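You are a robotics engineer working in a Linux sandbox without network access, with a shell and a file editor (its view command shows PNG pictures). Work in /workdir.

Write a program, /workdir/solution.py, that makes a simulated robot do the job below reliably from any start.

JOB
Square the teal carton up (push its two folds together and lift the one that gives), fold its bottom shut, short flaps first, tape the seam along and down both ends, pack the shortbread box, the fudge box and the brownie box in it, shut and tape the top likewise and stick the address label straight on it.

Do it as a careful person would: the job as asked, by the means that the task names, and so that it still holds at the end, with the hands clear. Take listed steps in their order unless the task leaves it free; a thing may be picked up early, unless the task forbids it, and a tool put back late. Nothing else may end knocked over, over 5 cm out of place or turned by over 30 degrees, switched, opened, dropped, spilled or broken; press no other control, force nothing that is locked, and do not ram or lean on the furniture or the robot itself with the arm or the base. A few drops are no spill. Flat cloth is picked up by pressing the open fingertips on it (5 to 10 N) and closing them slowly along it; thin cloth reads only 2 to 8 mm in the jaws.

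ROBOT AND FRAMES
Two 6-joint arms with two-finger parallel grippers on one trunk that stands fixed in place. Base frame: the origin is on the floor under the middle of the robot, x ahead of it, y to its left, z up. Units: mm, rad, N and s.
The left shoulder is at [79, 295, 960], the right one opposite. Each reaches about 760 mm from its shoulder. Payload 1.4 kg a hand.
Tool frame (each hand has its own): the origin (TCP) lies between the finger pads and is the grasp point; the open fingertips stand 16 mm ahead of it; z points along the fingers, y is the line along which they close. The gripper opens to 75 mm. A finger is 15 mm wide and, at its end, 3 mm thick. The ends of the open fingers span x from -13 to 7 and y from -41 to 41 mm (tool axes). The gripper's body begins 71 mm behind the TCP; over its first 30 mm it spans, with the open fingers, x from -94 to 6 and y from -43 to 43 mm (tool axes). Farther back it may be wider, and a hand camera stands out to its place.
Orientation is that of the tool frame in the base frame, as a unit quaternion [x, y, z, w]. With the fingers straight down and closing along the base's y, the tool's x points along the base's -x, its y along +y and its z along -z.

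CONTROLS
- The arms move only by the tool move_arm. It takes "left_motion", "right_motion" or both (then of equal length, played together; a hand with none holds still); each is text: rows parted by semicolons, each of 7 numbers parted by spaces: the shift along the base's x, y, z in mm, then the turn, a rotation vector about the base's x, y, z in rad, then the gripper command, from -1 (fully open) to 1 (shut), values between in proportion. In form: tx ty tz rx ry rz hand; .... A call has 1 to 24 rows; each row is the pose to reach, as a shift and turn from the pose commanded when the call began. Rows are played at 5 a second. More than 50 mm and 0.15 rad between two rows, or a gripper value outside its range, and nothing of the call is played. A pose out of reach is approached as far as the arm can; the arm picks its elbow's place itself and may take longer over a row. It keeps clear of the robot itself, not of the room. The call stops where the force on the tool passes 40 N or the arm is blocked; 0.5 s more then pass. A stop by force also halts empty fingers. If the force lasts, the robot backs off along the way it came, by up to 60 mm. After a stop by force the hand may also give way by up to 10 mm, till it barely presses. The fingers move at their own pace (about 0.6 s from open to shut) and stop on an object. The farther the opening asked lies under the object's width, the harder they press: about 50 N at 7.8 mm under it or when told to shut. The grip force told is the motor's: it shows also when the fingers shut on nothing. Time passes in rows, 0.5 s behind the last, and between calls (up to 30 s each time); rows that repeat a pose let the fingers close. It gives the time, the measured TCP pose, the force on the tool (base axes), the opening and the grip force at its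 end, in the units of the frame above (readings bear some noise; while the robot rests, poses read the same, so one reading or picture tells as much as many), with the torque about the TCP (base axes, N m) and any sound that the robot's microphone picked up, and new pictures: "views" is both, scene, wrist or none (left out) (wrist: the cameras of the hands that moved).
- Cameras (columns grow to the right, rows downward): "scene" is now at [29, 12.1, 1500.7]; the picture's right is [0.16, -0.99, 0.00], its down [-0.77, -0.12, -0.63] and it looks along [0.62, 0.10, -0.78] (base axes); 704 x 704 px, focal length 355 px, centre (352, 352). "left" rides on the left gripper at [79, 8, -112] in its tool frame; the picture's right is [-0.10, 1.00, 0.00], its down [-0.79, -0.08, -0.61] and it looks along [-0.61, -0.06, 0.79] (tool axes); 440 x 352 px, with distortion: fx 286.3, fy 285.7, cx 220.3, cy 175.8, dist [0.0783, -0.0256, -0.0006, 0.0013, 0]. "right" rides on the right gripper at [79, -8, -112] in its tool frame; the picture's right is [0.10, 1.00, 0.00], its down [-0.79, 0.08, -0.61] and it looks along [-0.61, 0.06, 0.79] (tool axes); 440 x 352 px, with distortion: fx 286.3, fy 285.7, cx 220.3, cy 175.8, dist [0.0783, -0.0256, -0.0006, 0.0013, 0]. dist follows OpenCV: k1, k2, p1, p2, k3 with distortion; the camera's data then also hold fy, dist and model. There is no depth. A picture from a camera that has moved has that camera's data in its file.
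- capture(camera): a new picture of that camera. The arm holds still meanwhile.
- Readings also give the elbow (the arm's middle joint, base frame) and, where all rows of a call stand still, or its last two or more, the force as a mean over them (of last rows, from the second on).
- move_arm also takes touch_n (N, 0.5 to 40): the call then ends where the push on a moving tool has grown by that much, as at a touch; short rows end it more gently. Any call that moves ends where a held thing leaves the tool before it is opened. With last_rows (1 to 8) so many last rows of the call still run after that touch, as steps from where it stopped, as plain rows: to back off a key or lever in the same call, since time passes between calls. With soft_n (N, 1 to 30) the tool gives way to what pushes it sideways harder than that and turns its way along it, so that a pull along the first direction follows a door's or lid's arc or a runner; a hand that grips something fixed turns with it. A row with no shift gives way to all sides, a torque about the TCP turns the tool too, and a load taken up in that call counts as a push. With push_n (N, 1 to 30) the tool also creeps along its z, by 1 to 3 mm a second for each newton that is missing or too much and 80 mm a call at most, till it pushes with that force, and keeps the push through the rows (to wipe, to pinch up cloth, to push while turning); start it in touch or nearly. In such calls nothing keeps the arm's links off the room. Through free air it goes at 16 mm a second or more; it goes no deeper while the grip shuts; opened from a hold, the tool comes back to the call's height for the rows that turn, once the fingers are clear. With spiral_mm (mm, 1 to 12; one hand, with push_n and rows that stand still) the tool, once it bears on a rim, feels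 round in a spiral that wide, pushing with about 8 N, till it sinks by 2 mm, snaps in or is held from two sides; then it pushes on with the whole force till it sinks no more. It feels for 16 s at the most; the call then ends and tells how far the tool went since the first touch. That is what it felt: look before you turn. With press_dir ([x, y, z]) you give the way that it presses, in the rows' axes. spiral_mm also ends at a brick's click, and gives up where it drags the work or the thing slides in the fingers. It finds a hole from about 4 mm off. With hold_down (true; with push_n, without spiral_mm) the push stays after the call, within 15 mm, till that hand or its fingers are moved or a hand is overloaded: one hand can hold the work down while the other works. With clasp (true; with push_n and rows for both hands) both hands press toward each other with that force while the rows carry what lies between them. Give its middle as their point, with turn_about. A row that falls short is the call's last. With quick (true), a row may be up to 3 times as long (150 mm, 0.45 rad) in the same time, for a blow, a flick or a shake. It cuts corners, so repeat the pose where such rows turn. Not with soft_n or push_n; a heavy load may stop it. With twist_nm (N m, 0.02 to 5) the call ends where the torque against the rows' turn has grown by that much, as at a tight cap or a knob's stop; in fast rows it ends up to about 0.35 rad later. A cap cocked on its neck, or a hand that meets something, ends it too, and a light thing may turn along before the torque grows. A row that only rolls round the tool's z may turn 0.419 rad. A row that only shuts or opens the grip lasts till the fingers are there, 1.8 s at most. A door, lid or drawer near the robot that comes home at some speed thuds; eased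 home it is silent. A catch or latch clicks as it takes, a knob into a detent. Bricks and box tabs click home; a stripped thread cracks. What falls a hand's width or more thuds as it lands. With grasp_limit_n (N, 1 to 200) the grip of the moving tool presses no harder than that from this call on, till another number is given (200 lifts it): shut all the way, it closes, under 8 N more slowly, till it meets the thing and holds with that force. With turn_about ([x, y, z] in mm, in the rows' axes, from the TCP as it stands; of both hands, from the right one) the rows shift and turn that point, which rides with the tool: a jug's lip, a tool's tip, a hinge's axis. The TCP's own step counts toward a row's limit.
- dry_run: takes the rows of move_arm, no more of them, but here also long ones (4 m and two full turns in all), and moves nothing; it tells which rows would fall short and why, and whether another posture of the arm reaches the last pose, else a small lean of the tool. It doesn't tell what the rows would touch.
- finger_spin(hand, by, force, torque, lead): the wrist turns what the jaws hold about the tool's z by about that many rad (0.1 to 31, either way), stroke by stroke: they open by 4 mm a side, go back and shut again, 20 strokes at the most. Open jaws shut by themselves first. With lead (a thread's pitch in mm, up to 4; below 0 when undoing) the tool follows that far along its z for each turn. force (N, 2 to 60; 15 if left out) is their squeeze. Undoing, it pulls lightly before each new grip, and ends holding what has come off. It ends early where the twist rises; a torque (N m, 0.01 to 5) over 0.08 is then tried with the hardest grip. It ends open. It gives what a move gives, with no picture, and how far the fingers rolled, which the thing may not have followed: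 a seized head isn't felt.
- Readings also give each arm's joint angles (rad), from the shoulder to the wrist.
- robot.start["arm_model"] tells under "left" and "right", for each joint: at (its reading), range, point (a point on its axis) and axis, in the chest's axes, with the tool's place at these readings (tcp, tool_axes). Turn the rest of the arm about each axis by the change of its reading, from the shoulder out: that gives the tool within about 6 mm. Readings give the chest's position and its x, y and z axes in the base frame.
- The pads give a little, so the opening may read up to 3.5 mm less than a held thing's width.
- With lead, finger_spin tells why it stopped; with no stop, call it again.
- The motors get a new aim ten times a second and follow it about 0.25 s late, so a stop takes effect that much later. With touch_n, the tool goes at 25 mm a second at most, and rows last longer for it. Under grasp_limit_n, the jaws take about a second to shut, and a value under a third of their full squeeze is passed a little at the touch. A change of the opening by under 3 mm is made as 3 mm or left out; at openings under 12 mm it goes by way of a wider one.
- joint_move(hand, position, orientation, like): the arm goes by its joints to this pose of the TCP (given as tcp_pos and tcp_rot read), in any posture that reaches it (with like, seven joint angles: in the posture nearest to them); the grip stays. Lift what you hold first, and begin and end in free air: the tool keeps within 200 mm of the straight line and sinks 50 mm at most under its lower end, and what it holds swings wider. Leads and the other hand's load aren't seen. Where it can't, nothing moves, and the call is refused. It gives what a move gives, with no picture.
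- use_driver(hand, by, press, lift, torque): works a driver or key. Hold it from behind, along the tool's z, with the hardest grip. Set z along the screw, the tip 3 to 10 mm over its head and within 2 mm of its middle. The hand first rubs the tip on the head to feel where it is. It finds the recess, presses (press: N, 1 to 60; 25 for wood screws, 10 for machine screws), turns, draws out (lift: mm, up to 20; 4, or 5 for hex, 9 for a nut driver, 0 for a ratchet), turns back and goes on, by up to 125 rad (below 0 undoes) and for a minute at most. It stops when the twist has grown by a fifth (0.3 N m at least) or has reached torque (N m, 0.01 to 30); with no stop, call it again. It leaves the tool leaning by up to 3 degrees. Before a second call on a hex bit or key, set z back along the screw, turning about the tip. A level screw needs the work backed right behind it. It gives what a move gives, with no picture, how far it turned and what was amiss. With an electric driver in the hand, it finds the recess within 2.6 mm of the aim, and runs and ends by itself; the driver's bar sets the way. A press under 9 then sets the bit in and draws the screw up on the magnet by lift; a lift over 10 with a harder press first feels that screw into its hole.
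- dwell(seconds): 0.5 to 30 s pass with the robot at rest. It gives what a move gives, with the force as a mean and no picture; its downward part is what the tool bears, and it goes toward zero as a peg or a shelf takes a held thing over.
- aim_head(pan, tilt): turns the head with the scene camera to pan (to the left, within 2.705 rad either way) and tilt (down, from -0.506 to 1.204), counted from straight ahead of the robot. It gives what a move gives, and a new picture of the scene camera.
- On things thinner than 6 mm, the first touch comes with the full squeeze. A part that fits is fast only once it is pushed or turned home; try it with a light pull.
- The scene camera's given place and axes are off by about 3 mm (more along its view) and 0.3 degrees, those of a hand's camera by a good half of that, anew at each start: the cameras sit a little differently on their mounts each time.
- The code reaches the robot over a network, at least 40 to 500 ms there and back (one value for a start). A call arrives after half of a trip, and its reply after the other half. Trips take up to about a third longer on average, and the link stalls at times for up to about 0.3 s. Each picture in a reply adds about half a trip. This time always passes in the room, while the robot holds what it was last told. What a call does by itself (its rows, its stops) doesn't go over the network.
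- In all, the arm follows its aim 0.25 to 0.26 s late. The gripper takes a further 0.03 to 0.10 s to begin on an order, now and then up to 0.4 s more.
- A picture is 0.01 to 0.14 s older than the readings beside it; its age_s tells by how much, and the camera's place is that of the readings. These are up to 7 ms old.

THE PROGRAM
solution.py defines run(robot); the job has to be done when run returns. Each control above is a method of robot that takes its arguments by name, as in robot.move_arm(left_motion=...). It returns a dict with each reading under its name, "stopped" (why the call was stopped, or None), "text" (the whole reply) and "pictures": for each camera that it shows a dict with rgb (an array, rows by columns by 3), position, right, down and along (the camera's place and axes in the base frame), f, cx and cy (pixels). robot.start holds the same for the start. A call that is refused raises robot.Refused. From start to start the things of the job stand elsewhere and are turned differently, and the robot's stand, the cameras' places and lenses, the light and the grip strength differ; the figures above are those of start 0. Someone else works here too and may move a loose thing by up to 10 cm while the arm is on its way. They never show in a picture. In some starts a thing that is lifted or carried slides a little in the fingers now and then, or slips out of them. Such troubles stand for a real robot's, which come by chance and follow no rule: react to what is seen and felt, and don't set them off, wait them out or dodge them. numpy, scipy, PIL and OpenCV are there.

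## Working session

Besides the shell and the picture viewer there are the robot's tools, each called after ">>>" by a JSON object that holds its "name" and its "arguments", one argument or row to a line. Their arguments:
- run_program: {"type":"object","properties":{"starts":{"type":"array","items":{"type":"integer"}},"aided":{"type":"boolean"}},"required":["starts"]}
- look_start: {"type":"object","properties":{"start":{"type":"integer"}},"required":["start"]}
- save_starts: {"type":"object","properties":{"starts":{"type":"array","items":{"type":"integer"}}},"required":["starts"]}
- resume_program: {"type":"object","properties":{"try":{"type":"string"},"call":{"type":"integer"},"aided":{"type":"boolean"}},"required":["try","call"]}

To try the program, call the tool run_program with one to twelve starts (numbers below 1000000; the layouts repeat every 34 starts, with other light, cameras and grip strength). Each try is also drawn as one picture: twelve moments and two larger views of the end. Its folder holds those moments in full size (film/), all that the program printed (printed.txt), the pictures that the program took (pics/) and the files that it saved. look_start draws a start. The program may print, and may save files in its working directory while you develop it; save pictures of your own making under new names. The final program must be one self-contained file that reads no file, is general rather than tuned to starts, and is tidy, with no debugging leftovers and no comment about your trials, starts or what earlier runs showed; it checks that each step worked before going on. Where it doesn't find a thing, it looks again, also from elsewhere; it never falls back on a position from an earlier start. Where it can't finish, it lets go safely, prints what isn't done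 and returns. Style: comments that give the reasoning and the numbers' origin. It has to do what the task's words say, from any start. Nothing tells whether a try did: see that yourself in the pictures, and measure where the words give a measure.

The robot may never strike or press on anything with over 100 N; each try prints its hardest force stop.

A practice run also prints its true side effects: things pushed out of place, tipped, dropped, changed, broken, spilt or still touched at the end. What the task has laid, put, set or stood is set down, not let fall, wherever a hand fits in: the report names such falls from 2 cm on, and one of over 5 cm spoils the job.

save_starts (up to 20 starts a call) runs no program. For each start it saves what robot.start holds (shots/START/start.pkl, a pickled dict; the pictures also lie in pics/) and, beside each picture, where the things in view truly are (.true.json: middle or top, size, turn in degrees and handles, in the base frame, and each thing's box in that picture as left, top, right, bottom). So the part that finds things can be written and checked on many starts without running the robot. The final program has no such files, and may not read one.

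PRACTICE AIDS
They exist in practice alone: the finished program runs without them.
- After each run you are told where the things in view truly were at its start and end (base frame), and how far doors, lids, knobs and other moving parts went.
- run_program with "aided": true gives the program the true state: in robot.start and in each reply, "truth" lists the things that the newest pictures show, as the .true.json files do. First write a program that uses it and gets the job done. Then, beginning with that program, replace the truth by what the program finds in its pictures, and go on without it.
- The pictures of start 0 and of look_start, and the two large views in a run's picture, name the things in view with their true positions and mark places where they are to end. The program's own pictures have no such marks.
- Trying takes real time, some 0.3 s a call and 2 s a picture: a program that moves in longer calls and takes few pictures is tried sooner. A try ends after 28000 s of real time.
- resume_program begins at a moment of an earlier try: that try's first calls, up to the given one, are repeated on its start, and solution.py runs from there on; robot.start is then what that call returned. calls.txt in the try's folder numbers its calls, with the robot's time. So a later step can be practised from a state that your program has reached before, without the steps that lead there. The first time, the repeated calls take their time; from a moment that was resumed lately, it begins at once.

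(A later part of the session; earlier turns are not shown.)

View /workdir/runs/061_start24/film.png

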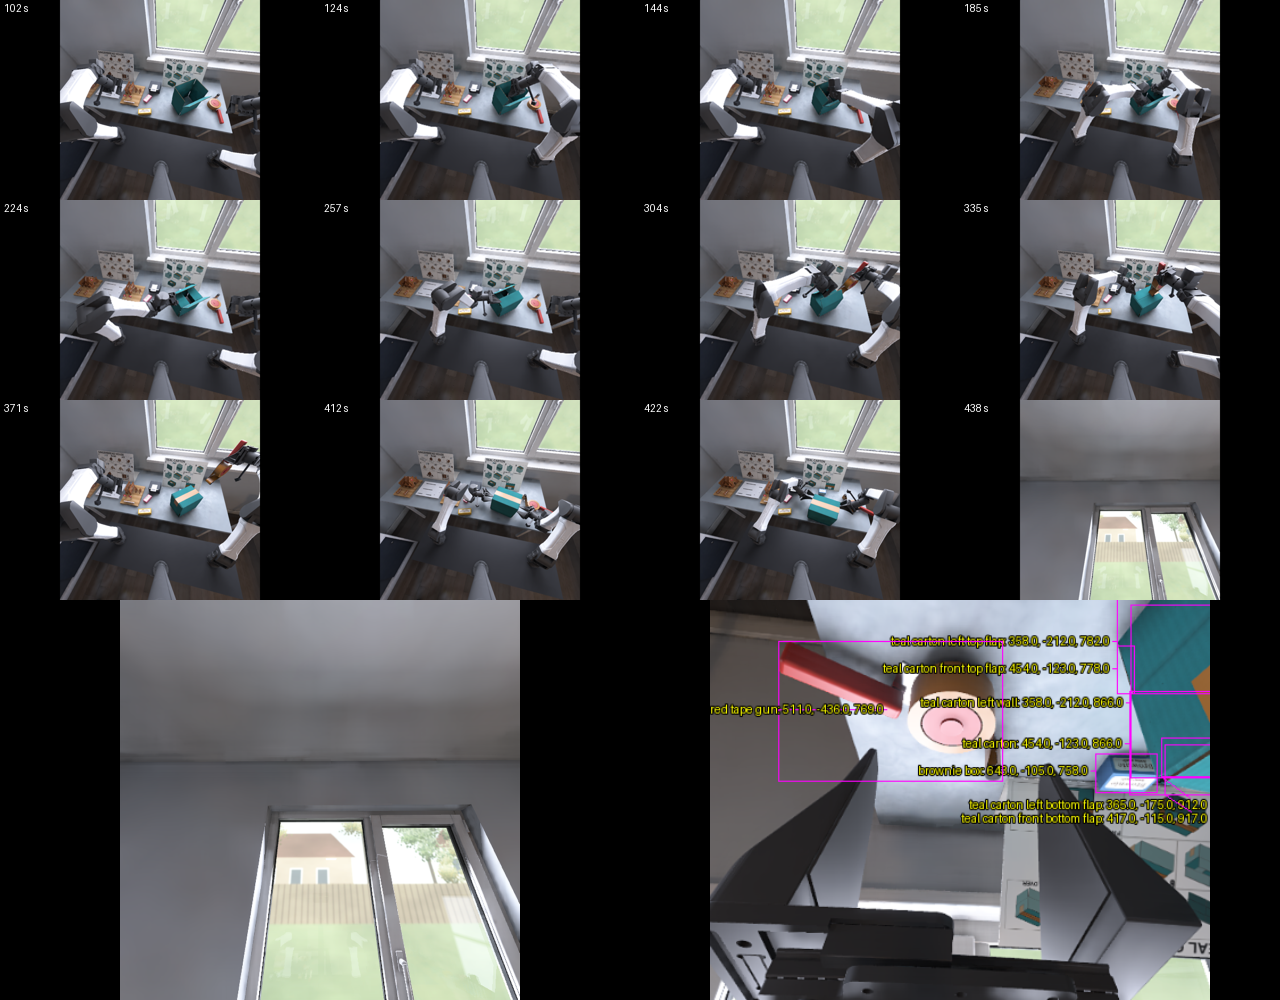

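```bash
cd /workdir && cat v2/y1.py && sed -n 1,400p v2/e_steps.py
```

```text
DOWNWARD=axes(-Z,y=Y)
def park(arms,blocks,hs=HANDS):
    travel(arms,blocks,**{h:Key(vec(330,SIDE[h]*400,990),spin(1,-0.4)@DOWNWARD,75) for h in hs})
def square(arms,c,things,station,bend=138):
    pick,swing,side,m1,m2=plan_square(c,things); print('square',I(np.degrees(pick[:4])),I(pick[4:]),I(m1),I(m2),I(np.degrees(swing[:5])),I(swing[5:]))
    K=pick_flap_keys(c,pick,side)
    travel(arms,things+c.blocks(),**{h:k[0] for h,k in K.items()})
    hold=K['left'][1]; R=K['right'][0].R; ahead=c.R[:,1]; edge=flap_edge(c,0); lift=pick[2]
    low=lambda p,F=ZERO: lower_finger(p,R,PRY_WIDTH,F); tip=lambda: arms.pose('right')[0]-(low(ZERO).p)
    top=edge+12*ahead+CARD*Z
    arms.move(step=20,left=hold.but(10*Z,force=ZERO),right=low(top+12*Z)); arms.move(step=6,left=hold,right=[low(top),low(top-3*Z,-1.5*Z)])
    dz=(tip()-top)[2]; print('dz %.1f'%dz,end=' '); start=edge-12*ahead; start[2]=TABLE+3.5+dz
    arms.move(step=10,right=[low(top+(dz+8)*Z),low(start+16*Z),low(start)]); miss=(tip()-start)[2]; show(arms,'hover',['right'])
    arms.move(step=5,right=low(start+20*ahead-miss*Z)); show(arms,'touch',['right']); p=tip(); print(I(p-edge))
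    shift=((p-edge)@ahead)*ahead+dz*Z; normal=raised(c,lift)[1]
    arms.move(step=5,right=[low(p,2*ahead),low(p+3*Z,2.5*ahead+1*Z)])
    angles=rad(np.arange(0,60,0.5)); reach=vec([flap_edge(c,a)@normal for a in angles])
    for i in range(10):
        p=tip()-shift; a=np.interp(p@normal,reach,angles); N=arms.push('right')@normal
        print('[%.0f %.0f %.1f]'%(np.degrees(a),(p-flap_edge(c,a))@R[:,2],N),end=' ')
        if a>rad(27): break
        arms.move(right=[low(shift+flap_edge(c,a)+(6+26*a)*R[:,2],max(N+2,3.5)*normal)]*2)
    report(arms,'pried'); shift=shift-2*Z; Q=[k.but(shift) for k in K['right']]; k=arms.goal['right']
    arms.move(step=6,right=[lower_finger(shift+flap_edge(c,a)+20*R[:,2],R,w,5*normal) for w in (PRY_WIDTH,18,4)]+[Q[3]]*4,options=dict(grasp_limit_n=45)); print(arms.opening('right'),end=' '); report(arms,'edge grip')
    if not 1<arms.opening('right')<6.5: raise Trouble('no flap')
    arms.move(step=10,right=Q[4]); report(arms,'bent'); arms.wait(3)
    arms.move(step=12,right=[Q[5].but(width=0),Q[5].but(width=0),Q[5],Q[5]]); report(arms,'let go')
    arms.move(step=12,right=Q[6:]+[Q[7].but(width=0)]*5); print(arms.opening('right'),end=' '); report(arms,'grip')
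    if not 1<arms.opening('right')<6.5: raise Trouble('no flap')
    mark(arms,'grip',c=c,things=things,swing=swing,side=side)
    return swing_up(arms,c,things,station,swing,side)
def swing_up(arms,c,things,station,swing,side):
    S=swing_keys(c,swing,side); hold=arms.goal['left'].but(force=ZERO); first=S['left'][0].but(force=ZERO)
    arms.move(left=[hold,hold.but(40*Z)],right=S['right'][0].but(force=ZERO,torque=ZERO),step=12)
    arms.move(left=[first.but(40*Z),first.but(10*Z)]); arms.move(left=[first,first.but(force=-4*Z)],step=8); report(arms,'set')
    arms.move(step=10,**{h:k[:6] for h,k in S.items()}); report(arms,'half')
    arms.move(step=10,**{h:k[6:] for h,k in S.items()}); report(arms,'up')
    now=swing_stages(c,swing)[-1]; B=overbend_keys(now,*swing[3:5],side); left=arms.goal['left'].but(force=ZERO)
    arms.move(right=B[0],left=left,step=10); arms.move(left=[left.but(-45*left.R[:,2]+10*Z),left.but(-130*left.R[:,2]+60*Z)]); report(arms,'alone')
    travel(arms,things+now.blocks(),left=Key(vec(330,400,990),spin(1,-0.4)@DOWNWARD,0))
    arms.move(right=B[1:],step=10); report(arms,'bent'); arms.wait(8)
    back=now; mid=back.but(shear=rad(90))
    hold=lambda s,dip:flap_key(s,dip,swing[4],side)
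    arms.move(right=[hold(mid,swing[3])],step=10); T=report(arms,'square')
    mark(arms,'held',c=mid,things=things,swing=swing,side=side)
    return stand(arms,mid,things,station,swing,side)
def stand(arms,c,things,station,swing,side):
    to=c.but(turns=1,yaw=station[2]+np.pi).moved_to(vec(station)); key=flap_key(c,swing[3],swing[4],side)
    keys,corners=stand_keys(c,key,to,swing[3],swing[4],side); print(I(100*solve('right',keys)[2]),I([k.p[2] for k in keys]))
    arms.move(right=keys[:-1],step=25); report(arms,'over')
    arms.move(right=keys[-1],step=8); report(arms,'down')
    k=arms.goal['right'].but(force=ZERO); arms.move(right=[k,k.but(width=30),k.but(width=50),k.but(-90*k.R[:,2],width=50)],step=15)
    return to.but(yaw=station[2]).moved_to(vec(station))
def roll(arms,c,to,things):
    K,m,v=plan_roll(c,to,things); print('roll',I(m),I(np.degrees(v[:6])),I(v[6:]))
    travel(arms,things+c.blocks(),**{h:k[0] for h,k in K.items()})
    arms.move(step=8,**{h:k[1:3] for h,k in K.items()}); report(arms,'clasp')
    arms.move(step=15,**{h:k[3:7] for h,k in K.items()}); report(arms,'mid')
    arms.move(step=15,**{h:k[7:9] for h,k in K.items()}); arms.move(step=6,**{h:k[9:10] for h,k in K.items()}); report(arms,'down')
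    arms.move(step=8,**{h:k[10:] for h,k in K.items()})
    return to
def fold_short(arms,c,things):
    v,m=plan_short(c,things); print('short',I(m),v)
    travel(arms,things+c.blocks(),**{h:short_key(c,h,0,0,v) for h in HANDS})
    push={h:SHORT_NM*1000/LEVER for h in HANDS}; aim={h:rad(42) for h in HANDS}
    arms.move(step=10,**{h:[short_key(c,h,rad(24),0,v),short_key(c,h,aim[h],0.8*push[h],v)] for h in HANDS})
    for i in range(16):
        now={h:short_angle(c,h,arms.pose(h)[0]) for h in HANDS}; mean=sum(now.values())/2
        print(I(np.degrees(list(now.values()))),'%.1f %.1f'%tuple(push.values()),end=' '); report(arms,'')
        if min(now.values())>OVERBENT-rad(6): break
        if mean<rad(60): now={h:mean for h in HANDS}
        for h in HANDS:
            push[h]=np.clip(push[h]+4*(aim[h]-now[h])*(i>0),2,9); aim[h]=min(now[h]+rad(16),OVERBENT)
        arms.move(step=10,**{h:short_key(c,h,aim[h],push[h],v) for h in HANDS})
    arms.wait(8); report(arms,'dwelt')
    arms.move(step=20,**{h:[short_key(c,h,rad(a),0,v) for a in (125,100,70)]+[short_key(c,h,rad(70),0,v).but(70*Z)] for h in HANDS}); report(arms,'off')
def bend(arms,c,wall,things):
    h,K,m,v=plan_bend(c,wall,things); print('bend',wall,h,I(m),v)
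    travel(arms,things+c.blocks(),**{h:K[0]}); arms.move(step=15,**{h:K[1:3]+K[2:3]*4},options=dict(grasp_limit_n=45)); print(arms.opening(h),end=' ')
    arms.move(step=12,**{h:K[3:8]}); report(arms,'bent'); arms.wait(4 if wall in HANDS else 9)
    arms.move(step=15,**{h:[K[8],K[9],K[9],K[10]]}); c=folded(c,[wall],0.58*v[2]); park(arms,things+c.blocks(),[h]); c=true_carton(report(arms,'off'),c)
    return c
def true_gun(T):
    t=T['red tape gun']; G=spin(2,rad(t['yaw'])); return vec(t['handles'][0])+G@vec(235,-29,0),G
def pivot_gun(arms,roller,G,angle,things):
    P,T=gun_grip(0,-1,40); k=Key(roller+G@P+3*Z,G@T,48)
    travel(arms,things,right=k.but(70*Z)); arms.move(right=k,step=15); arms.jaws('right',0,grasp_limit_n=200)
    m=roller+G@GUN_CENTRE
    arms.move(step=20,right=[Key(m+spin(2,a)@(k.p-m),spin(2,a)@k.R) for a in np.linspace(0,angle,13)[1:]]); arms.jaws('right',48)
    arms.move(right=arms.goal['right'].but(110*Z))
    return m+spin(2,angle)@(roller-m),spin(2,angle)@G
def lift_gun(arms,roller,G,things):
    k=gun_key(roller,G); free=k.but(width=48,weight=0)
    travel(arms,things,right=free.but(80*Z)); arms.move(right=free,step=15); arms.jaws('right',0); print('gun grip',arms.opening('right'))
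    arms.move(right=[k.but(weight=2.5),k.but(10*Z),k.but(20*Z),k.but(100*Z)],step=18)
def gun_now(arms):
    p,R=arms.pose('right'); G=R@WORK_GRIP[1].T; return p-G@WORK_GRIP[0],G
def gshow(arms,c,tag):
    r,G=gun_now(arms); k=arms.goal['right']; G0=k.R@WORK_GRIP[1].T; F=axes(Z,x=-c.R[:,0])
    print('%s roller %s err %s %s'%(tag,I((r-lid(c))@F),I((r-k.p+G0@WORK_GRIP[0])@F),I(np.degrees(to_vector(G@G0.T))@F)),end=' ')
    T=report(arms,''); t=T.get('red tape gun')
    if t and 'handles' in t: print('     handle %s ctr %s'%(I((vec(t['handles'][0])-r)@G+(235,-29,0)),I((vec(t['centre'])-r)@G+(141,-46,0))))
    for n,t in T.items():
        if ('tape' in n or 'strip' in n) and n!='red tape gun': print('   ',{k:v for k,v in t.items() if k not in('box','foot_top_z')})
    return T
def heard(arms): return ' '.join(l[7:] for l in arms.reading['text'].splitlines() if l.startswith('heard'))
def gstep(arms,c,g,p,f,o=0,step=8,**kw):
    arms.move(right=tape_key(c,g,rad(p),f,o),step=step,**kw); r,G=gun_now(arms); F=axes(Z,x=-c.R[:,0])
    print('%d/%d/%.1f: %s [%s]'%(g,p,f,I((r-lid(c))@F),heard(arms)),end='  ')
def gkey(c,x,z,p,fx=0,fz=0,y=0):
    s=-c.R[:,0]; return gun_key(lid(c)+x*s+z*Z+y*cross(Z,s),gun_axes(s,rad(p)),fx*s+fz*Z)
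def gs(arms,c,*a,step=8,**kw):
    arms.move(right=gkey(c,*a),step=step,**kw); r,G=gun_now(arms); F=axes(Z,x=-c.R[:,0])
    print('%s: %s p%.0f [%s]'%('/'.join('%g'%v for v in a),I((r-lid(c))@F),np.degrees(np.arctan2(-G[2,0],G[:,0]@F[:,0])),heard(arms)),end=' | ')
def drag(arms,c,to,things):
    h,K,m,v=plan_drag(c,to,things); print('drag',h,I(m),v)
    travel(arms,things+c.blocks(),**{h:K[0]}); arms.move(step=15,**{h:K[1:3]+K[2:3]*4},options=dict(grasp_limit_n=45)); print(arms.opening(h),end=' ')
    arms.move(step=12,**{h:K[3:9]}); arms.move(step=15,**{h:[K[9],K[9],K[10]]}); park(arms,things+to.blocks(),[h]); c=true_carton(report(arms,'off'),to); tell(c)
    return c
def get_gun(arms,c,things):
    for i in range(3):
        try:
            lift_gun(arms,*true_gun(report(arms,err=False)),things+c.blocks()); return
        except Trouble as e:
            print('retry',e,I(arms.pose('right')[0])); k=arms.goal['right'].but(width=48); arms.move(right=[k,k,k.but(60*Z)]); park(arms,things,['right'])
def true_grip(arms,T):
    global WORK_GRIP
    t=T['red tape gun']; r,G=gun_now(arms); h=(vec(t['handles'][0])-r)@G+(235,-29,0); m=(vec(t['centre'])-r)@G+(141,-46,0)
    up=np.degrees(np.arccos(G[2,2])); a=rad(t['tilt']-up)*np.sign(-G[2,0]); print('in hand',I(h),I(m),t['tilt'],'%.1f'%up)
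    Q=spin(1,a); o=vec(-141,46,0)+m-Q@vec(-141,46,0); return Q.T@(WORK_GRIP[0]-o),Q.T@WORK_GRIP[1]


# ------------------------------------------------------------ squaring up

def flap_hand(c, dip, skew, side):
    """The right hand pointing along the back wall's bottom flap when that is raised by dip.

    Its camera is on the right, unless the carton is turned so far left that the wrist can't roll there.
    """
    along = c.R @ vec(0, np.cos(dip), -np.sin(dip))
    return axes(along * np.cos(skew) - c.R[:, 0] * np.sin(skew), x=c.R[:, 0] * side)


def lower_finger(p, R, width, force=ZERO):
    """The key that puts the tip of the lower finger at p."""
    return Key(p + R[:, 1] * np.sign(R[2, 1]) * width / 2, R, width, force)


PRY_X = -75.0  # along the back wall's flap, from its middle: here the front wall's flap lies flat beneath it, 5 mm lower
GRIP_X, GRIP_REACH = -10.0, 25.0


def crease(c, x=GRIP_X):
    return c.at(*(c.rise + (x, -RIM['long'], CARD / 2)))


def raised(c, dip):
    """Unit vectors out along the back wall's bottom flap, and off its outer face."""
    return c.R @ vec(0, -np.cos(dip), np.sin(dip)), c.R @ vec(0, np.sin(dip), np.cos(dip))


def flap_edge(c, angle, x=PRY_X):
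    out, off = raised(c, angle)
    return crease(c, x) + FLAP * out - CARD / 2 * off


def flap_key(c, dip, skew, side, x=GRIP_X, reach=GRIP_REACH, width=0.0):
    return Key(crease(c, x) + reach * raised(c, dip)[0], flap_hand(c, dip, skew, side), width)


def pick_flap_keys(c, v, side):
    """The left hand holds the flat carton down; the right wedges the upper flap's edge up, bends it and takes it."""
    turn, dip, lift, skew, x, y = v
    z = heading(turn, dip)
    hold = Key(c.at(x, y, CARD), axes(z, y=cross(Z, z)), 75)
    R = flap_hand(c, lift, 0, side)
    right = [lower_finger(flap_edge(c, 0) + 12 * c.R[:, 1] + 60 * Z, R, PRY_WIDTH)]
    for angle, over in ((0, 6), (rad(27), 20)):
        right.append(lower_finger(flap_edge(c, angle) + over * R[:, 2], R, PRY_WIDTH, 6 * raised(c, lift)[1]))
    right += [flap_key(c, angle, 0, side, PRY_X, 55).but(torque=-LONG_NM * c.R[:, 0]) for angle in (lift, rad(60))]
    right += [flap_key(c, lift, 0, side, PRY_X, 55, 40), flap_key(c, lift, skew, side, reach=50, width=40), flap_key(c, lift, skew, side, width=16)]
    return {'left': [hold.but(60 * Z)] + [hold.but(force=-HOLD_N * Z - 2 * c.R[:, 1])] * 7, 'right': right}


HOLD_N = 16.0
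PRY_WIDTH = 36.0
LONG_NM = 0.4


def swing_stages(c, v):
    """The carton as the left fold is pushed toward the right one and that rises."""
    return [c.but(x=c.x + shift[0], y=c.y + shift[1], shear=shear) for shear in rad(np.arange(4, 105, 10))
            for shift in [c.R @ vec(v[5], v[6], 0) * np.clip(shear / rad(80) - 0.3, 0, 1)]]


def swing_keys(c, v, side):
    turn, dip0, dip1, lift, skew = v[:5]
    left, right = [], []
    for now in swing_stages(c, v):
        wall = c.R @ now.rise / SHORT
        push = (5 - 1.1 * now.shear) * cross(c.R[:, 1], wall)
        z = heading(turn, dip0 + (dip1 - dip0) * min(1, now.shear / rad(80)))
        left.append(Key(now.at(-LONG / 2, -20, 0) + 28 * wall - 5 * unit(push), axes(z, x=cross(z, Z)), 0, push))
        key = flap_key(now, lift, skew, side)
        right.append(key.but(force=-push, torque=cross(left[-1].p - key.p, -push) / 1000))
    return {'left': left, 'right': right}


def overbend_stages(c):
    return [c.but(shear=s) for s in np.linspace(c.shear, rad(135), 4)]


def overbend_keys(c, lift, skew, side):
    keys = []
    for now in overbend_stages(c):
        key, force = flap_key(now, lift, skew, side), -5 * Z - c.R[:, 0] * (now.shear < rad(125))
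        keys.append(key.but(force=force, torque=cross(now.at(-70, -RIM['long'], 0) - key.p, force) / 1000))
    return keys


def with_flap(c, dip):
    return c.but(flaps={**c.flaps, (BOTTOM, 'back'): -dip})


def plan_square(c, things):
    side = 1 if inverse('right', crease(c), flap_hand(c, rad(55), 0, 1))[1] > 0.15 else -1
    pick, m1 = best(lambda v: np.r_[rate(pick_flap_keys(c, v, side), things, table=False), 45 - v[5] / 3, 25 + v[4] / 4, 90 - 85 * v[2]],
                    [*rad([-65, 70, 45, 0]), 20, 10], [*rad([-110, 55, 35, -30]), -30, -20], [*rad([-20, 85, 55, 30]), 80, 45])

    def margins(v):
        v[4] = pick[3]
        stages = swing_stages(c, v)
        keys = {h: k[::2] for h, k in swing_keys(c, v, side).items()}
        bent = overbend_stages(stages[-1])
        walls = np.vstack([s.panels()[name].corners() for s in bent[1::2] for name in ('left', (TOP, 'left'), (BOTTOM, 'left'))])
        return np.r_[rate(keys, things, lambda i: [stages[2 * i].panels()[n] for n in ('left', (BOTTOM, 'left'), (BOTTOM, 'front'))], 35),
                     rate({'right': overbend_keys(stages[-1], *v[3:5], side)[1::2]}, things),
                     min(b.distance(walls).min() for b in things), v[5] - 25, 50 - abs(v[6]) / 2]
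    swing, m2 = best(margins, [*rad([-70, 70, 42, 35, 0]), 70, 0], [*rad([-100, 45, 30, 25, -35]), 0, 0], [*rad([-35, 85, 70, 50, 35]), 100, 40])
    return pick, swing, side, m1, m2


# ------------------------------------------------------------- standing up

def hanging(c, key):
    """Corners of a carton held by its flap, in the tool's axes."""
    return (np.vstack([b.corners() for b in c.blocks()]) - key.p) @ key.R


def stand_keys(c, key, to, dip, skew, side):
    """Half a turn of the wrist swings the carton from lying to hanging by its flap, with that end up."""
    flap = with_flap(to, 0.7 * dip).panels()[BOTTOM, 'back']
    along = -flap.R[:, 1]
    R = axes(along * np.cos(skew) - to.R[:, 0] * np.sin(skew), x=to.R[:, 0] * side)
    end = Key(flap.at(0, GRIP_REACH - FLAP / 2, 0) + GRIP_X * to.R[:, 0], R)
    corners = np.vstack([hanging(with_flap(c, dip), key), hanging(with_flap(c, dip - rad(25)), key)])
    q0, q1 = solve('right', [key, end])[0]
    keys = [key.but(25 * Z)]
    for part in np.linspace(0, 1, 9):
        R = forward('right', q0 + (q1 - q0) * part)[1]
        p = key.p + (end.p - key.p) * part
        p[2] = TABLE + 20 - (corners @ R[2]).min()
        keys.append(Key(p, R, 0, Z))
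    return keys + [end.but(force=-2 * Z)], corners


# ---------------------------------------------------------------- rolling

def roll_stages(c, to):
    """Middle and axes of the carton on its way, lifted just enough for its corners."""
    own = np.vstack([b.corners() for b in c.own_panels().values()]) - c.rise / 2
    stages = []
    for part, lift in zip((0, 0, 0.2, 0.4, 0.6, 0.8, 1, 1), (0, 15, 18, 18, 18, 18, 15, 0)):
        R = spin(2, c.yaw + (to.yaw - c.yaw) * part) @ spin(0, -(c.turns + part) * np.pi / 2)
        middle = c.middle + (to.middle - c.middle) * part
        if lift:
            middle[2] = max(middle[2], TABLE - (own @ R[2]).min()) + lift
        stages.append((part, middle, R))
    return stages


CLASP = 6.0  # N; the carton weighs 1 N


def roll_keys(c, stages, v):
    """Each hand bears on a short wall with both fingertips, leaning the way its camera stands out."""
    paths = {}
    for hand, (start, lean0, lean1) in zip(HANDS, (v[:3], v[3:6])):
        tail = spin(0, c.turns * np.pi / 2) @ vec(0, -np.cos(start), np.sin(start))
        spot = spin(0, c.turns * np.pi / 2) @ vec(-SIDE[hand] * (LONG / 2 + CARD), v[6], v[7])
        keys = []
        for part, middle, R in stages:
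            inward, lean = SIDE[hand] * R[:, 0], lean0 + (lean1 - lean0) * part
            T = axes(inward * np.cos(lean) - R @ tail * np.sin(lean), x=R @ tail)
            keys.append(Key(middle + R @ spot - 6 * T[:, 0], T, 48, CLASP * inward))
        ends = [[k.but(-gap * unit(k.force), force=ZERO) for gap in (22, 0)] for k in (keys[0], keys[-1])]
        paths[hand] = ends[0] + keys + ends[1][::-1]
    return paths


def plan_roll(c, to, things, rounds=250):
    stages = roll_stages(c, to)
    own = [b.placed(-c.rise / 2, np.eye(3)) for name, b in c.own_panels().items() if 'left' in name or 'right' in name]
    some = [0, 2, 5, 7, 8, 11]
    work = [[b.placed(*stages[min(max(i - 2, 0), 7)][1:]) for b in own] for i in some]

    def margins(v):
        keys = {h: [k[i] for i in some] for h, k in roll_keys(c, stages, v).items()}
        return rate(keys, things, work.__getitem__, 30)
    reach = (15, 30) if c.turns != 1 else (30, 15)
    v, margin = best(margins, [*rad([10, 50, 45] * 2), 0, 10], [*rad([-25, 25, 25] * 2), -reach[0], -reach[1]],
                     [*rad([40, 60, 60] * 2), *reach], rounds)
    return roll_keys(c, stages, v), margin, v


def turn_keys(c, yaw, v):
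    """A fingertip on each long wall, near opposite ends, turns the shut carton on the spot."""
    stages = [c.but(yaw=a).moved_to(c.middle) for a in np.linspace(c.yaw, yaw, 5)]
    paths = {}
    for hand, (turn, dip, roll) in zip(HANDS, (v[:3], v[3:])):
        z = heading(turn, dip)
        R, keys = axes(z, y=cross(Z, z)) @ spin(2, roll), []
        for now in stages:
            end = -SIDE[hand] * now.R[:, 0]
            out = np.sign(yaw - c.yaw) * cross(end, Z)
            keys.append((Key(now.middle + 78 * end + (SHORT / 2 + CARD + 7) * out + 28 * Z, R), out))
        first, last = [k.but(18 * out) for k, out in (keys[0], keys[-1])]
        paths[hand] = [first.but(50 * Z), first] + [k.but(force=-0.4 * out) for k, out in keys] + [last, last.but(50 * Z)]
    return paths, stages


def plan_turn(c, yaw, things):
    def margins(v):
        keys, stages = turn_keys(c, yaw, v)
        return rate({h: k[::2] for h, k in keys.items()}, things, lambda i: [stages[min(max(2 * i - 2, 0), 4)].body()], 15)
    v, margin = best(margins, [-0.3, 0.8, 0, 0.3, 1.3, 0], [-1.2, 0.6, -1.6, -0.6, 0.6, -1.6], [0.6, 1.55, 1.6, 1.2, 1.55, 1.6], 150)
    return turn_keys(c, yaw, v)[0], margin, v


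# ---------------------------------------------------------------- folding

def upper_end(c):
    return BOTTOM if c.turns == 1 else TOP


def long_walls(c):
    """Of a standing carton, the wall toward the robot and the one away from it."""
    return ('front', 'back') if c.turns == 1 else ('back', 'front')


def folded(c, walls, angle):
    return c.but(flaps={**c.flaps, **{(upper_end(c), wall): angle for wall in walls}})


def on_flap(c, wall, angle, reach, aside):
    """A point on the outer face of an upper flap that is folded by angle, and the face's normal."""
    flap = folded(c, [wall], angle).panels()[upper_end(c), wall]
    across = c.R[:, 0] if wall in ('front', 'back') else cross(Z, c.R[:, 0])
    return flap.at(0, reach - FLAP / 2, CARD / 2) + aside * across, flap.R[:, 2]




def grip_key(c, name, angle, reach, aside, skew, side):
    """The fingers on both faces of a flap that is folded by angle, pointing at its crease."""
    flap = c.but(flaps={**c.flaps, name: angle}).panels()[name]
    across, along = flap.R[:, 0], flap.R[:, 1]
    R = axes(across * np.sin(skew) - along * np.cos(skew), x=across * side)
    return Key(flap.at(aside, reach - FLAP / 2, 0), R)


def bend_keys(c, wall, v, side):
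    """A flap is bent by turning the hand that grips it: that puts no sideways force on the light carton."""
    aside, skew, end = v
    name, short = (upper_end(c), wall), wall in HANDS
    keys = [grip_key(c, name, angle, 52, aside, skew, side) for angle in np.linspace(c.flaps[name], end, 6)]
    hinge = unit(cross(*[c.but(flaps={**c.flaps, name: a}).panels()[name].R[:, 1] for a in (0, 1)]))
    rest = grip_key(c, name, 0.58 * end, 52, aside, skew, side)
    # Enough weight is put on the wall below for the crease's torque not to tip the carton.
    down, wall_top = -(2.5 if short else 5) * Z, c.panels()[wall].middle
    torque = (SHORT_NM if short else LONG_NM) * hinge
    return ([keys[0].but(-55 * keys[0].R[:, 2], width=40), keys[0].but(width=40), keys[0]]
            + [k.but(force=down, torque=torque + (not short) * cross(wall_top - k.p, down) / 1000) for k in keys[1:]]
            + [rest, rest.but(width=30), rest.but(-55 * rest.R[:, 2], width=30)])


def plan_bend(c, wall, things, rounds=80):
    others = [b for name, b in c.panels().items() if name != (upper_end(c), wall)]
    if wall in HANDS:
        ranges = [([-30 * skew, skew, rad(48)], [-30, -0.9, rad(42)], [30, 0.9, rad(60)]) for skew in (-0.6, 0, 0.6)]
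    else:  # a long flap is taken by a corner, so that the hand stays beyond the carton's end
        ranges = [([81 * s, -skew * s, rad(76)], [81 * s, min(-0.7 * s, -1.6 * s), rad(73)], [81 * s, max(-0.7 * s, -1.6 * s), rad(77)])
                  for s in (1, -1) for skew in (0.9, 1.4)]

    def margins(way, v):
        keys = bend_keys(c, wall, v, way[1])
        return np.r_[rate({way[0]: [keys[i] for i in (0, 1, 5, 7)]}, things, lambda i: others, 30), (v[2] - rad(25)) * 80]
    (hand, side), v, margin = best_of(margins, [((h, s), *r) for h in HANDS for s in (1, -1) for r in ranges], rounds)
    return hand, bend_keys(c, wall, v, side), margin, v


SHORT_NM = 0.25
LEVER = 55.0
OVERBENT = rad(142)  # a flap springs back to 0.6 of the angle at which it was held


def short_key(c, hand, angle, push, v, lever=LEVER):
    """A fingertip on the short flap on the hand's own side."""
    turn0, turn1, dip0, dip1, roll, aside = v[:6] if hand == 'left' else v[6:]
    inward, part = SIDE[hand] * c.R[:, 0], np.clip((angle - rad(30)) / (OVERBENT - rad(30)), 0, 1)
    p, normal = on_flap(c, hand, angle, lever, aside)
    z = heading(azimuth(inward) + SIDE[hand] * (turn0 + (turn1 - turn0) * part), dip0 + (dip1 - dip0) * part)
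    R = axes(z, x=-inward) @ spin(2, SIDE[hand] * roll)
    # The flap trails the aim, and a push that leans toward the crease would slide the tip there.
    return Key(p + R @ (np.clip(normal @ R * 3, -1, 1) * (7, 3, 0)), R, 0, -push * on_flap(c, hand, angle - rad(18), lever, aside)[1])


def short_state(c, hand, tip):
    """How far a short flap is folded if this fingertip lies on it, and how far from the crease that is."""
    inward = SIDE[hand] * c.R[:, 0]
    offset = tip - c.middle + (LONG + CARD) / 2 * inward - RIM['short'] * Z
    return np.arctan2(offset @ inward, offset[2]) + 5 / LEVER, np.hypot(offset @ inward, offset[2])


def plan_short(c, things, rounds=300):
    """Both short flaps are pushed in at once, so that the light carton stays where it is."""
    fixed = [b for name, b in c.panels().items() if name in HANDS or name in ((upper_end(c), 'front'), (upper_end(c), 'back'))]

    def margins(_, v):
        keys = {h: [short_key(c, h, a, SHORT_NM * 1000 / LEVER, v) for a in (rad(30), rad(70), rad(105), OVERBENT)] for h in HANDS}
        return rate(keys, things, lambda i: fixed, 15)
    low, high = [-0.5, -0.5, rad(35), rad(62), -0.5, -48] * 2, [1.2, 1.5, rad(70), rad(88), 1.7, 10] * 2
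    firsts = [[0.3, 0.3, rad(48), rad(68), roll, -25 * roll] * 2 for roll in (0, 0.7, 1.4)]
    return best_of(margins, [(None, first, low, high) for first in firsts], rounds)[1:]


def drag_keys(c, to, wall, v, side):
    """A standing carton is drawn to another place by one of its upper flaps."""
    name = upper_end(c), wall
    stages = [c.but(yaw=c.yaw + (to.yaw - c.yaw) * part).moved_to(c.middle + (to.middle - c.middle) * part) for part in np.linspace(0, 1, 5)]
    keys = [grip_key(now, name, c.flaps[name], 40, *v, side) for now in stages]
    first, last = keys[0].but(width=40), keys[-1].but(width=30)
    return [first.but(-65 * first.R[:, 2]), first, keys[0]] + [k.but(5 * Z) for k in keys] + [keys[-1], last, last.but(-65 * last.R[:, 2])], stages


def plan_drag(c, to, things, rounds=40):
    def margins(way, v):
        hand, wall, side = way
        keys, stages = drag_keys(c, to, wall, v, side)
        others = [[b for name, b in now.panels().items() if name != (upper_end(c), wall)] for now in stages[::4]]
        return rate({hand: [keys[i] for i in (0, 1, -2, -1)]}, things, lambda i: others[i // 2], 30)
    ways = [(h, w, s) for h in HANDS for w in WALLS for s in (1, -1) if abs(c.flaps[upper_end(c), w]) < rad(50)]
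    (hand, wall, side), v, margin = best_of(margins, [(way, [0, 0], [-25, -0.7], [25, 0.7]) for way in ways], rounds)
    return hand, drag_keys(c, to, wall, v, side)[0], margin, v
```

```bash
cd /workdir && ls runs/061_start24/film runs/061_start24/pics | tail -40 && cat v2/x_dev.py && cat tmp/crop.py && tail -22 runs/061_start24/calls.txt | cut -c1-150
```

```text
runs/061_start24/film:
00_102s.png
01_124s.png
02_144s.png
03_185s.png
04_224s.png
05_257s.png
06_304s.png
07_335s.png
08_371s.png
09_412s.png
10_422s.png
11_438s.png

runs/061_start24/pics:
169_left.json
169_left.png
186_scene.json
186_scene.png
205_scene.json
205_scene.png
208_scene.json
208_scene.png
214_scene.json
214_scene.png
220_scene.json
220_scene.png
223_scene.json
223_scene.png
225_scene.json
225_scene.png
228_scene.json
228_scene.png
232_scene.json
232_scene.png
233_scene.json
233_scene.png


import pickle
np.set_printoptions(precision=2,suppress=True,linewidth=170)
I=lambda v: ','.join('%d'%round(x) for x in np.ravel(v))
OFFS={24:{'left':[1.1,0.3,0.5,0,-1.7,-3.8],'right':[-0.2,-0.6,-0.2,1.6,-0.1,-1.6]}}
MARK=None
class Count:
    def __init__(s,r,n=0): s.r=r; s.n=n; s.start=r.start; s.Refused=r.Refused
    def __getattr__(s,k):
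        def f(**kw): s.n+=1; return getattr(s.r,k)(**kw)
        return f
CLS={'Key':Key,'Block':Block,'Carton':Carton}
def pack(o):
    if isinstance(o,dict): return {k:pack(v) for k,v in o.items()}
    if isinstance(o,list): return [pack(v) for v in o]
    if type(o).__name__ in CLS: return ('@',type(o).__name__,vars(o))
    return o
def unpack(o):
    if isinstance(o,dict): return {k:unpack(v) for k,v in o.items()}
    if isinstance(o,list): return [unpack(v) for v in o]
    if isinstance(o,tuple) and len(o)==3 and isinstance(o[0],str) and o[0]=='@': x=object.__new__(CLS[o[1]]); x.__dict__.update(o[2]); return x
    return o
def mark(arms,name,**ctx):
    st={k:v for k,v in vars(arms).items() if k not in('robot','reading')}
    pickle.dump((arms.robot.n,pack(st),{k:v for k,v in arms.reading.items() if k.startswith(('left_','right_'))},pack(ctx)),open('mark_%s.pkl'%name,'wb')); print('MARK',name,arms.robot.n)
def begin(robot,off=24):
    if MARK is None:
        arms=Arms(Count(robot))
        if off:
            arms.zero={h:rad(OFFS[off][h]) for h in HANDS}
            for h in HANDS: arms.restart(h,75)
        return arms,{}
    n,st,last,ctx=pickle.loads(MARK); r=Count(robot,n); r.start={**last,**robot.start}
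    arms=Arms(r); arms.__dict__.update(unpack(st)); return arms,unpack(ctx)
def truth(r): return {t['name']:t for t in r.get('truth',[])}
def show(arms,tag,hs=HANDS):
    o=str(tag)
    for h in hs:
        p,R=arms.pose(h); o+=' %s e%s f%s'%(h[0].upper(),I(p-arms.goal[h].p),','.join('%.1f'%v for v in arms.push(h)))
    print(o,end=' ')
def report(arms,tag='',cam='scene',err=True):
    if err: show(arms,tag)
    r=arms.note(arms.robot.capture(camera=cam)); T=truth(r); out=[]
    for n,t in T.items():
        if n.startswith('teal carton '):
            if 'now' in t and abs(t['now'])>1.5 and n not in('teal carton back wall','teal carton right wall'): out.append('%s=%d'%(''.join(w[0] for w in n.split()[2:]),t['now']))
        elif n=='teal carton' or ('tape' in n and 'gun' not in n): out.append('|%s %s y%d t%s'%(n[12:],I(t['centre']),t['yaw'],t.get('tilt')))
    print('#',' '.join(sorted(out)))
    return T
OPP={'front':'back','back':'front','left':'right','right':'left'}
def true_carton(T,c0):
    out=[]
    for swap in (0,1):
        c=c0.but(); P={}; name=lambda w: OPP[w] if swap else w
        for n,t in T.items():
            w=n.split()
            if not n.startswith('teal carton') or 'centre' not in t: continue
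            if n.endswith('flap'): k=(TOP if w[3]=='top' else BOTTOM),name(w[2]); c.flaps[k]=rad(t['now']); P[k]=t['centre']
            elif n.endswith('wall'): c.shear=rad(180-t['now'] if w[2]=='back' else t['now']); P[name(w[2])]=t['centre']
            elif n=='teal carton': P[name('front')]=t['centre']
        def res(v):
            B=c.but(x=v[0],y=v[1],yaw=v[2]).panels()
            return np.r_[np.ravel([B[k].middle[:2]-p[:2] for k,p in P.items()]),0.01*(v[0]-c0.x),0.01*(v[1]-c0.y),3*(v[2]-c0.yaw)]
        r=least_squares(res,[c.x,c.y,c.yaw]); out.append((r.cost+50*abs(r.x[2]-c0.yaw),c.but(x=r.x[0],y=r.x[1],yaw=r.x[2])))
    return min(out,key=lambda o:o[0])[1]
def tell(c): print('carton',I(c.middle),'yaw %.0f shear %.0f'%(np.degrees(c.yaw),np.degrees(c.shear)),I(np.degrees(list(c.flaps.values()))))
def true_things(T):
    B={}
    for n,t in T.items():
        if 'size' in t and 'centre' in t and not n.startswith('teal') and n!='address label':
            R=spin(2,rad(t['yaw'])); c=vec(t['centre'])
            if n=='red tape gun': B['roll']=Block(c+R@vec(28,12,0),R,(110,110,58)); B['handle']=Block(c+R@vec(-94,-17,0),R,(120,22,32)); B['nose']=Block(c+R@vec(110,-30,0),R,(90,60,58))
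            else: B[n]=Block(c,R,t['size'])
    return B
def bye(arms):
    arms.robot.aim_head(pan=0,tilt=-0.5)
def run(robot):
    arms,ctx=begin(robot)
    try: main(arms,ctx)
    except Trouble as e:
        import traceback; print('TROUBLE',e,[f.lineno for f in traceback.extract_tb(e.__traceback__)])
    bye(arms)
import sys,cv2,numpy as np,glob
# crop.py run x0 y0 w h scale cols ids...
run=glob.glob('/workdir/runs/%s_*'%sys.argv[1])[0] if '_' not in sys.argv[1] else '/workdir/runs/'+sys.argv[1]; x,y,w,h=map(int,sys.argv[2:6]); sc=float(sys.argv[6]); cols=int(sys.argv[7]); ims=[]
fs=sorted(glob.glob(run+'/pics/*_scene.png')); ids=sys.argv[8:]
if len(ids)==1 and ':' in ids[0]: fs=eval('fs[%s]'%ids[0])
else: fs=[fs[int(i)] for i in ids]
for f in fs:
    im=cv2.resize(cv2.imread(f)[y:y+h,x:x+w],None,fx=sc,fy=sc,interpolation=cv2.INTER_CUBIC); im=(255*(im/255.)**0.7).astype('uint8')
    cv2.putText(im,f.split('/')[-1][:-10],(4,16),0,0.55,(0,255,255),2); ims.append(im)
while len(ims)%cols: ims.append(ims[0]*0)
cv2.imwrite('/workdir/tmp/s.png',np.vstack([np.hstack(ims[i:i+cols]) for i in range(0,len(ims),cols)]))
175 384.6 s move_arm
176 389.2 s move_arm
177 389.3 s capture
178 394.0 s move_arm
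179 395.4 s move_arm
180 400.4 s move_arm
181 401.4 s move_arm
182 404.6 s move_arm
183 404.7 s capture
184 410.2 s move_arm
185 412.1 s move_arm
186 412.2 s capture
187 417.6 s move_arm
188 417.7 s capture
189 421.2 s move_arm
190 422.4 s move_arm
191 422.5 s capture
192 424.4 s move_arm
193 430.3 s move_arm
194 432.2 s move_arm
195 432.3 s capture
196 437.6 s aim_head
```

```bash
cd /workdir && python3 tmp/crop.py 061 150 250 440 260 1.5 2 -6:-2
```

```text
(no output)
```

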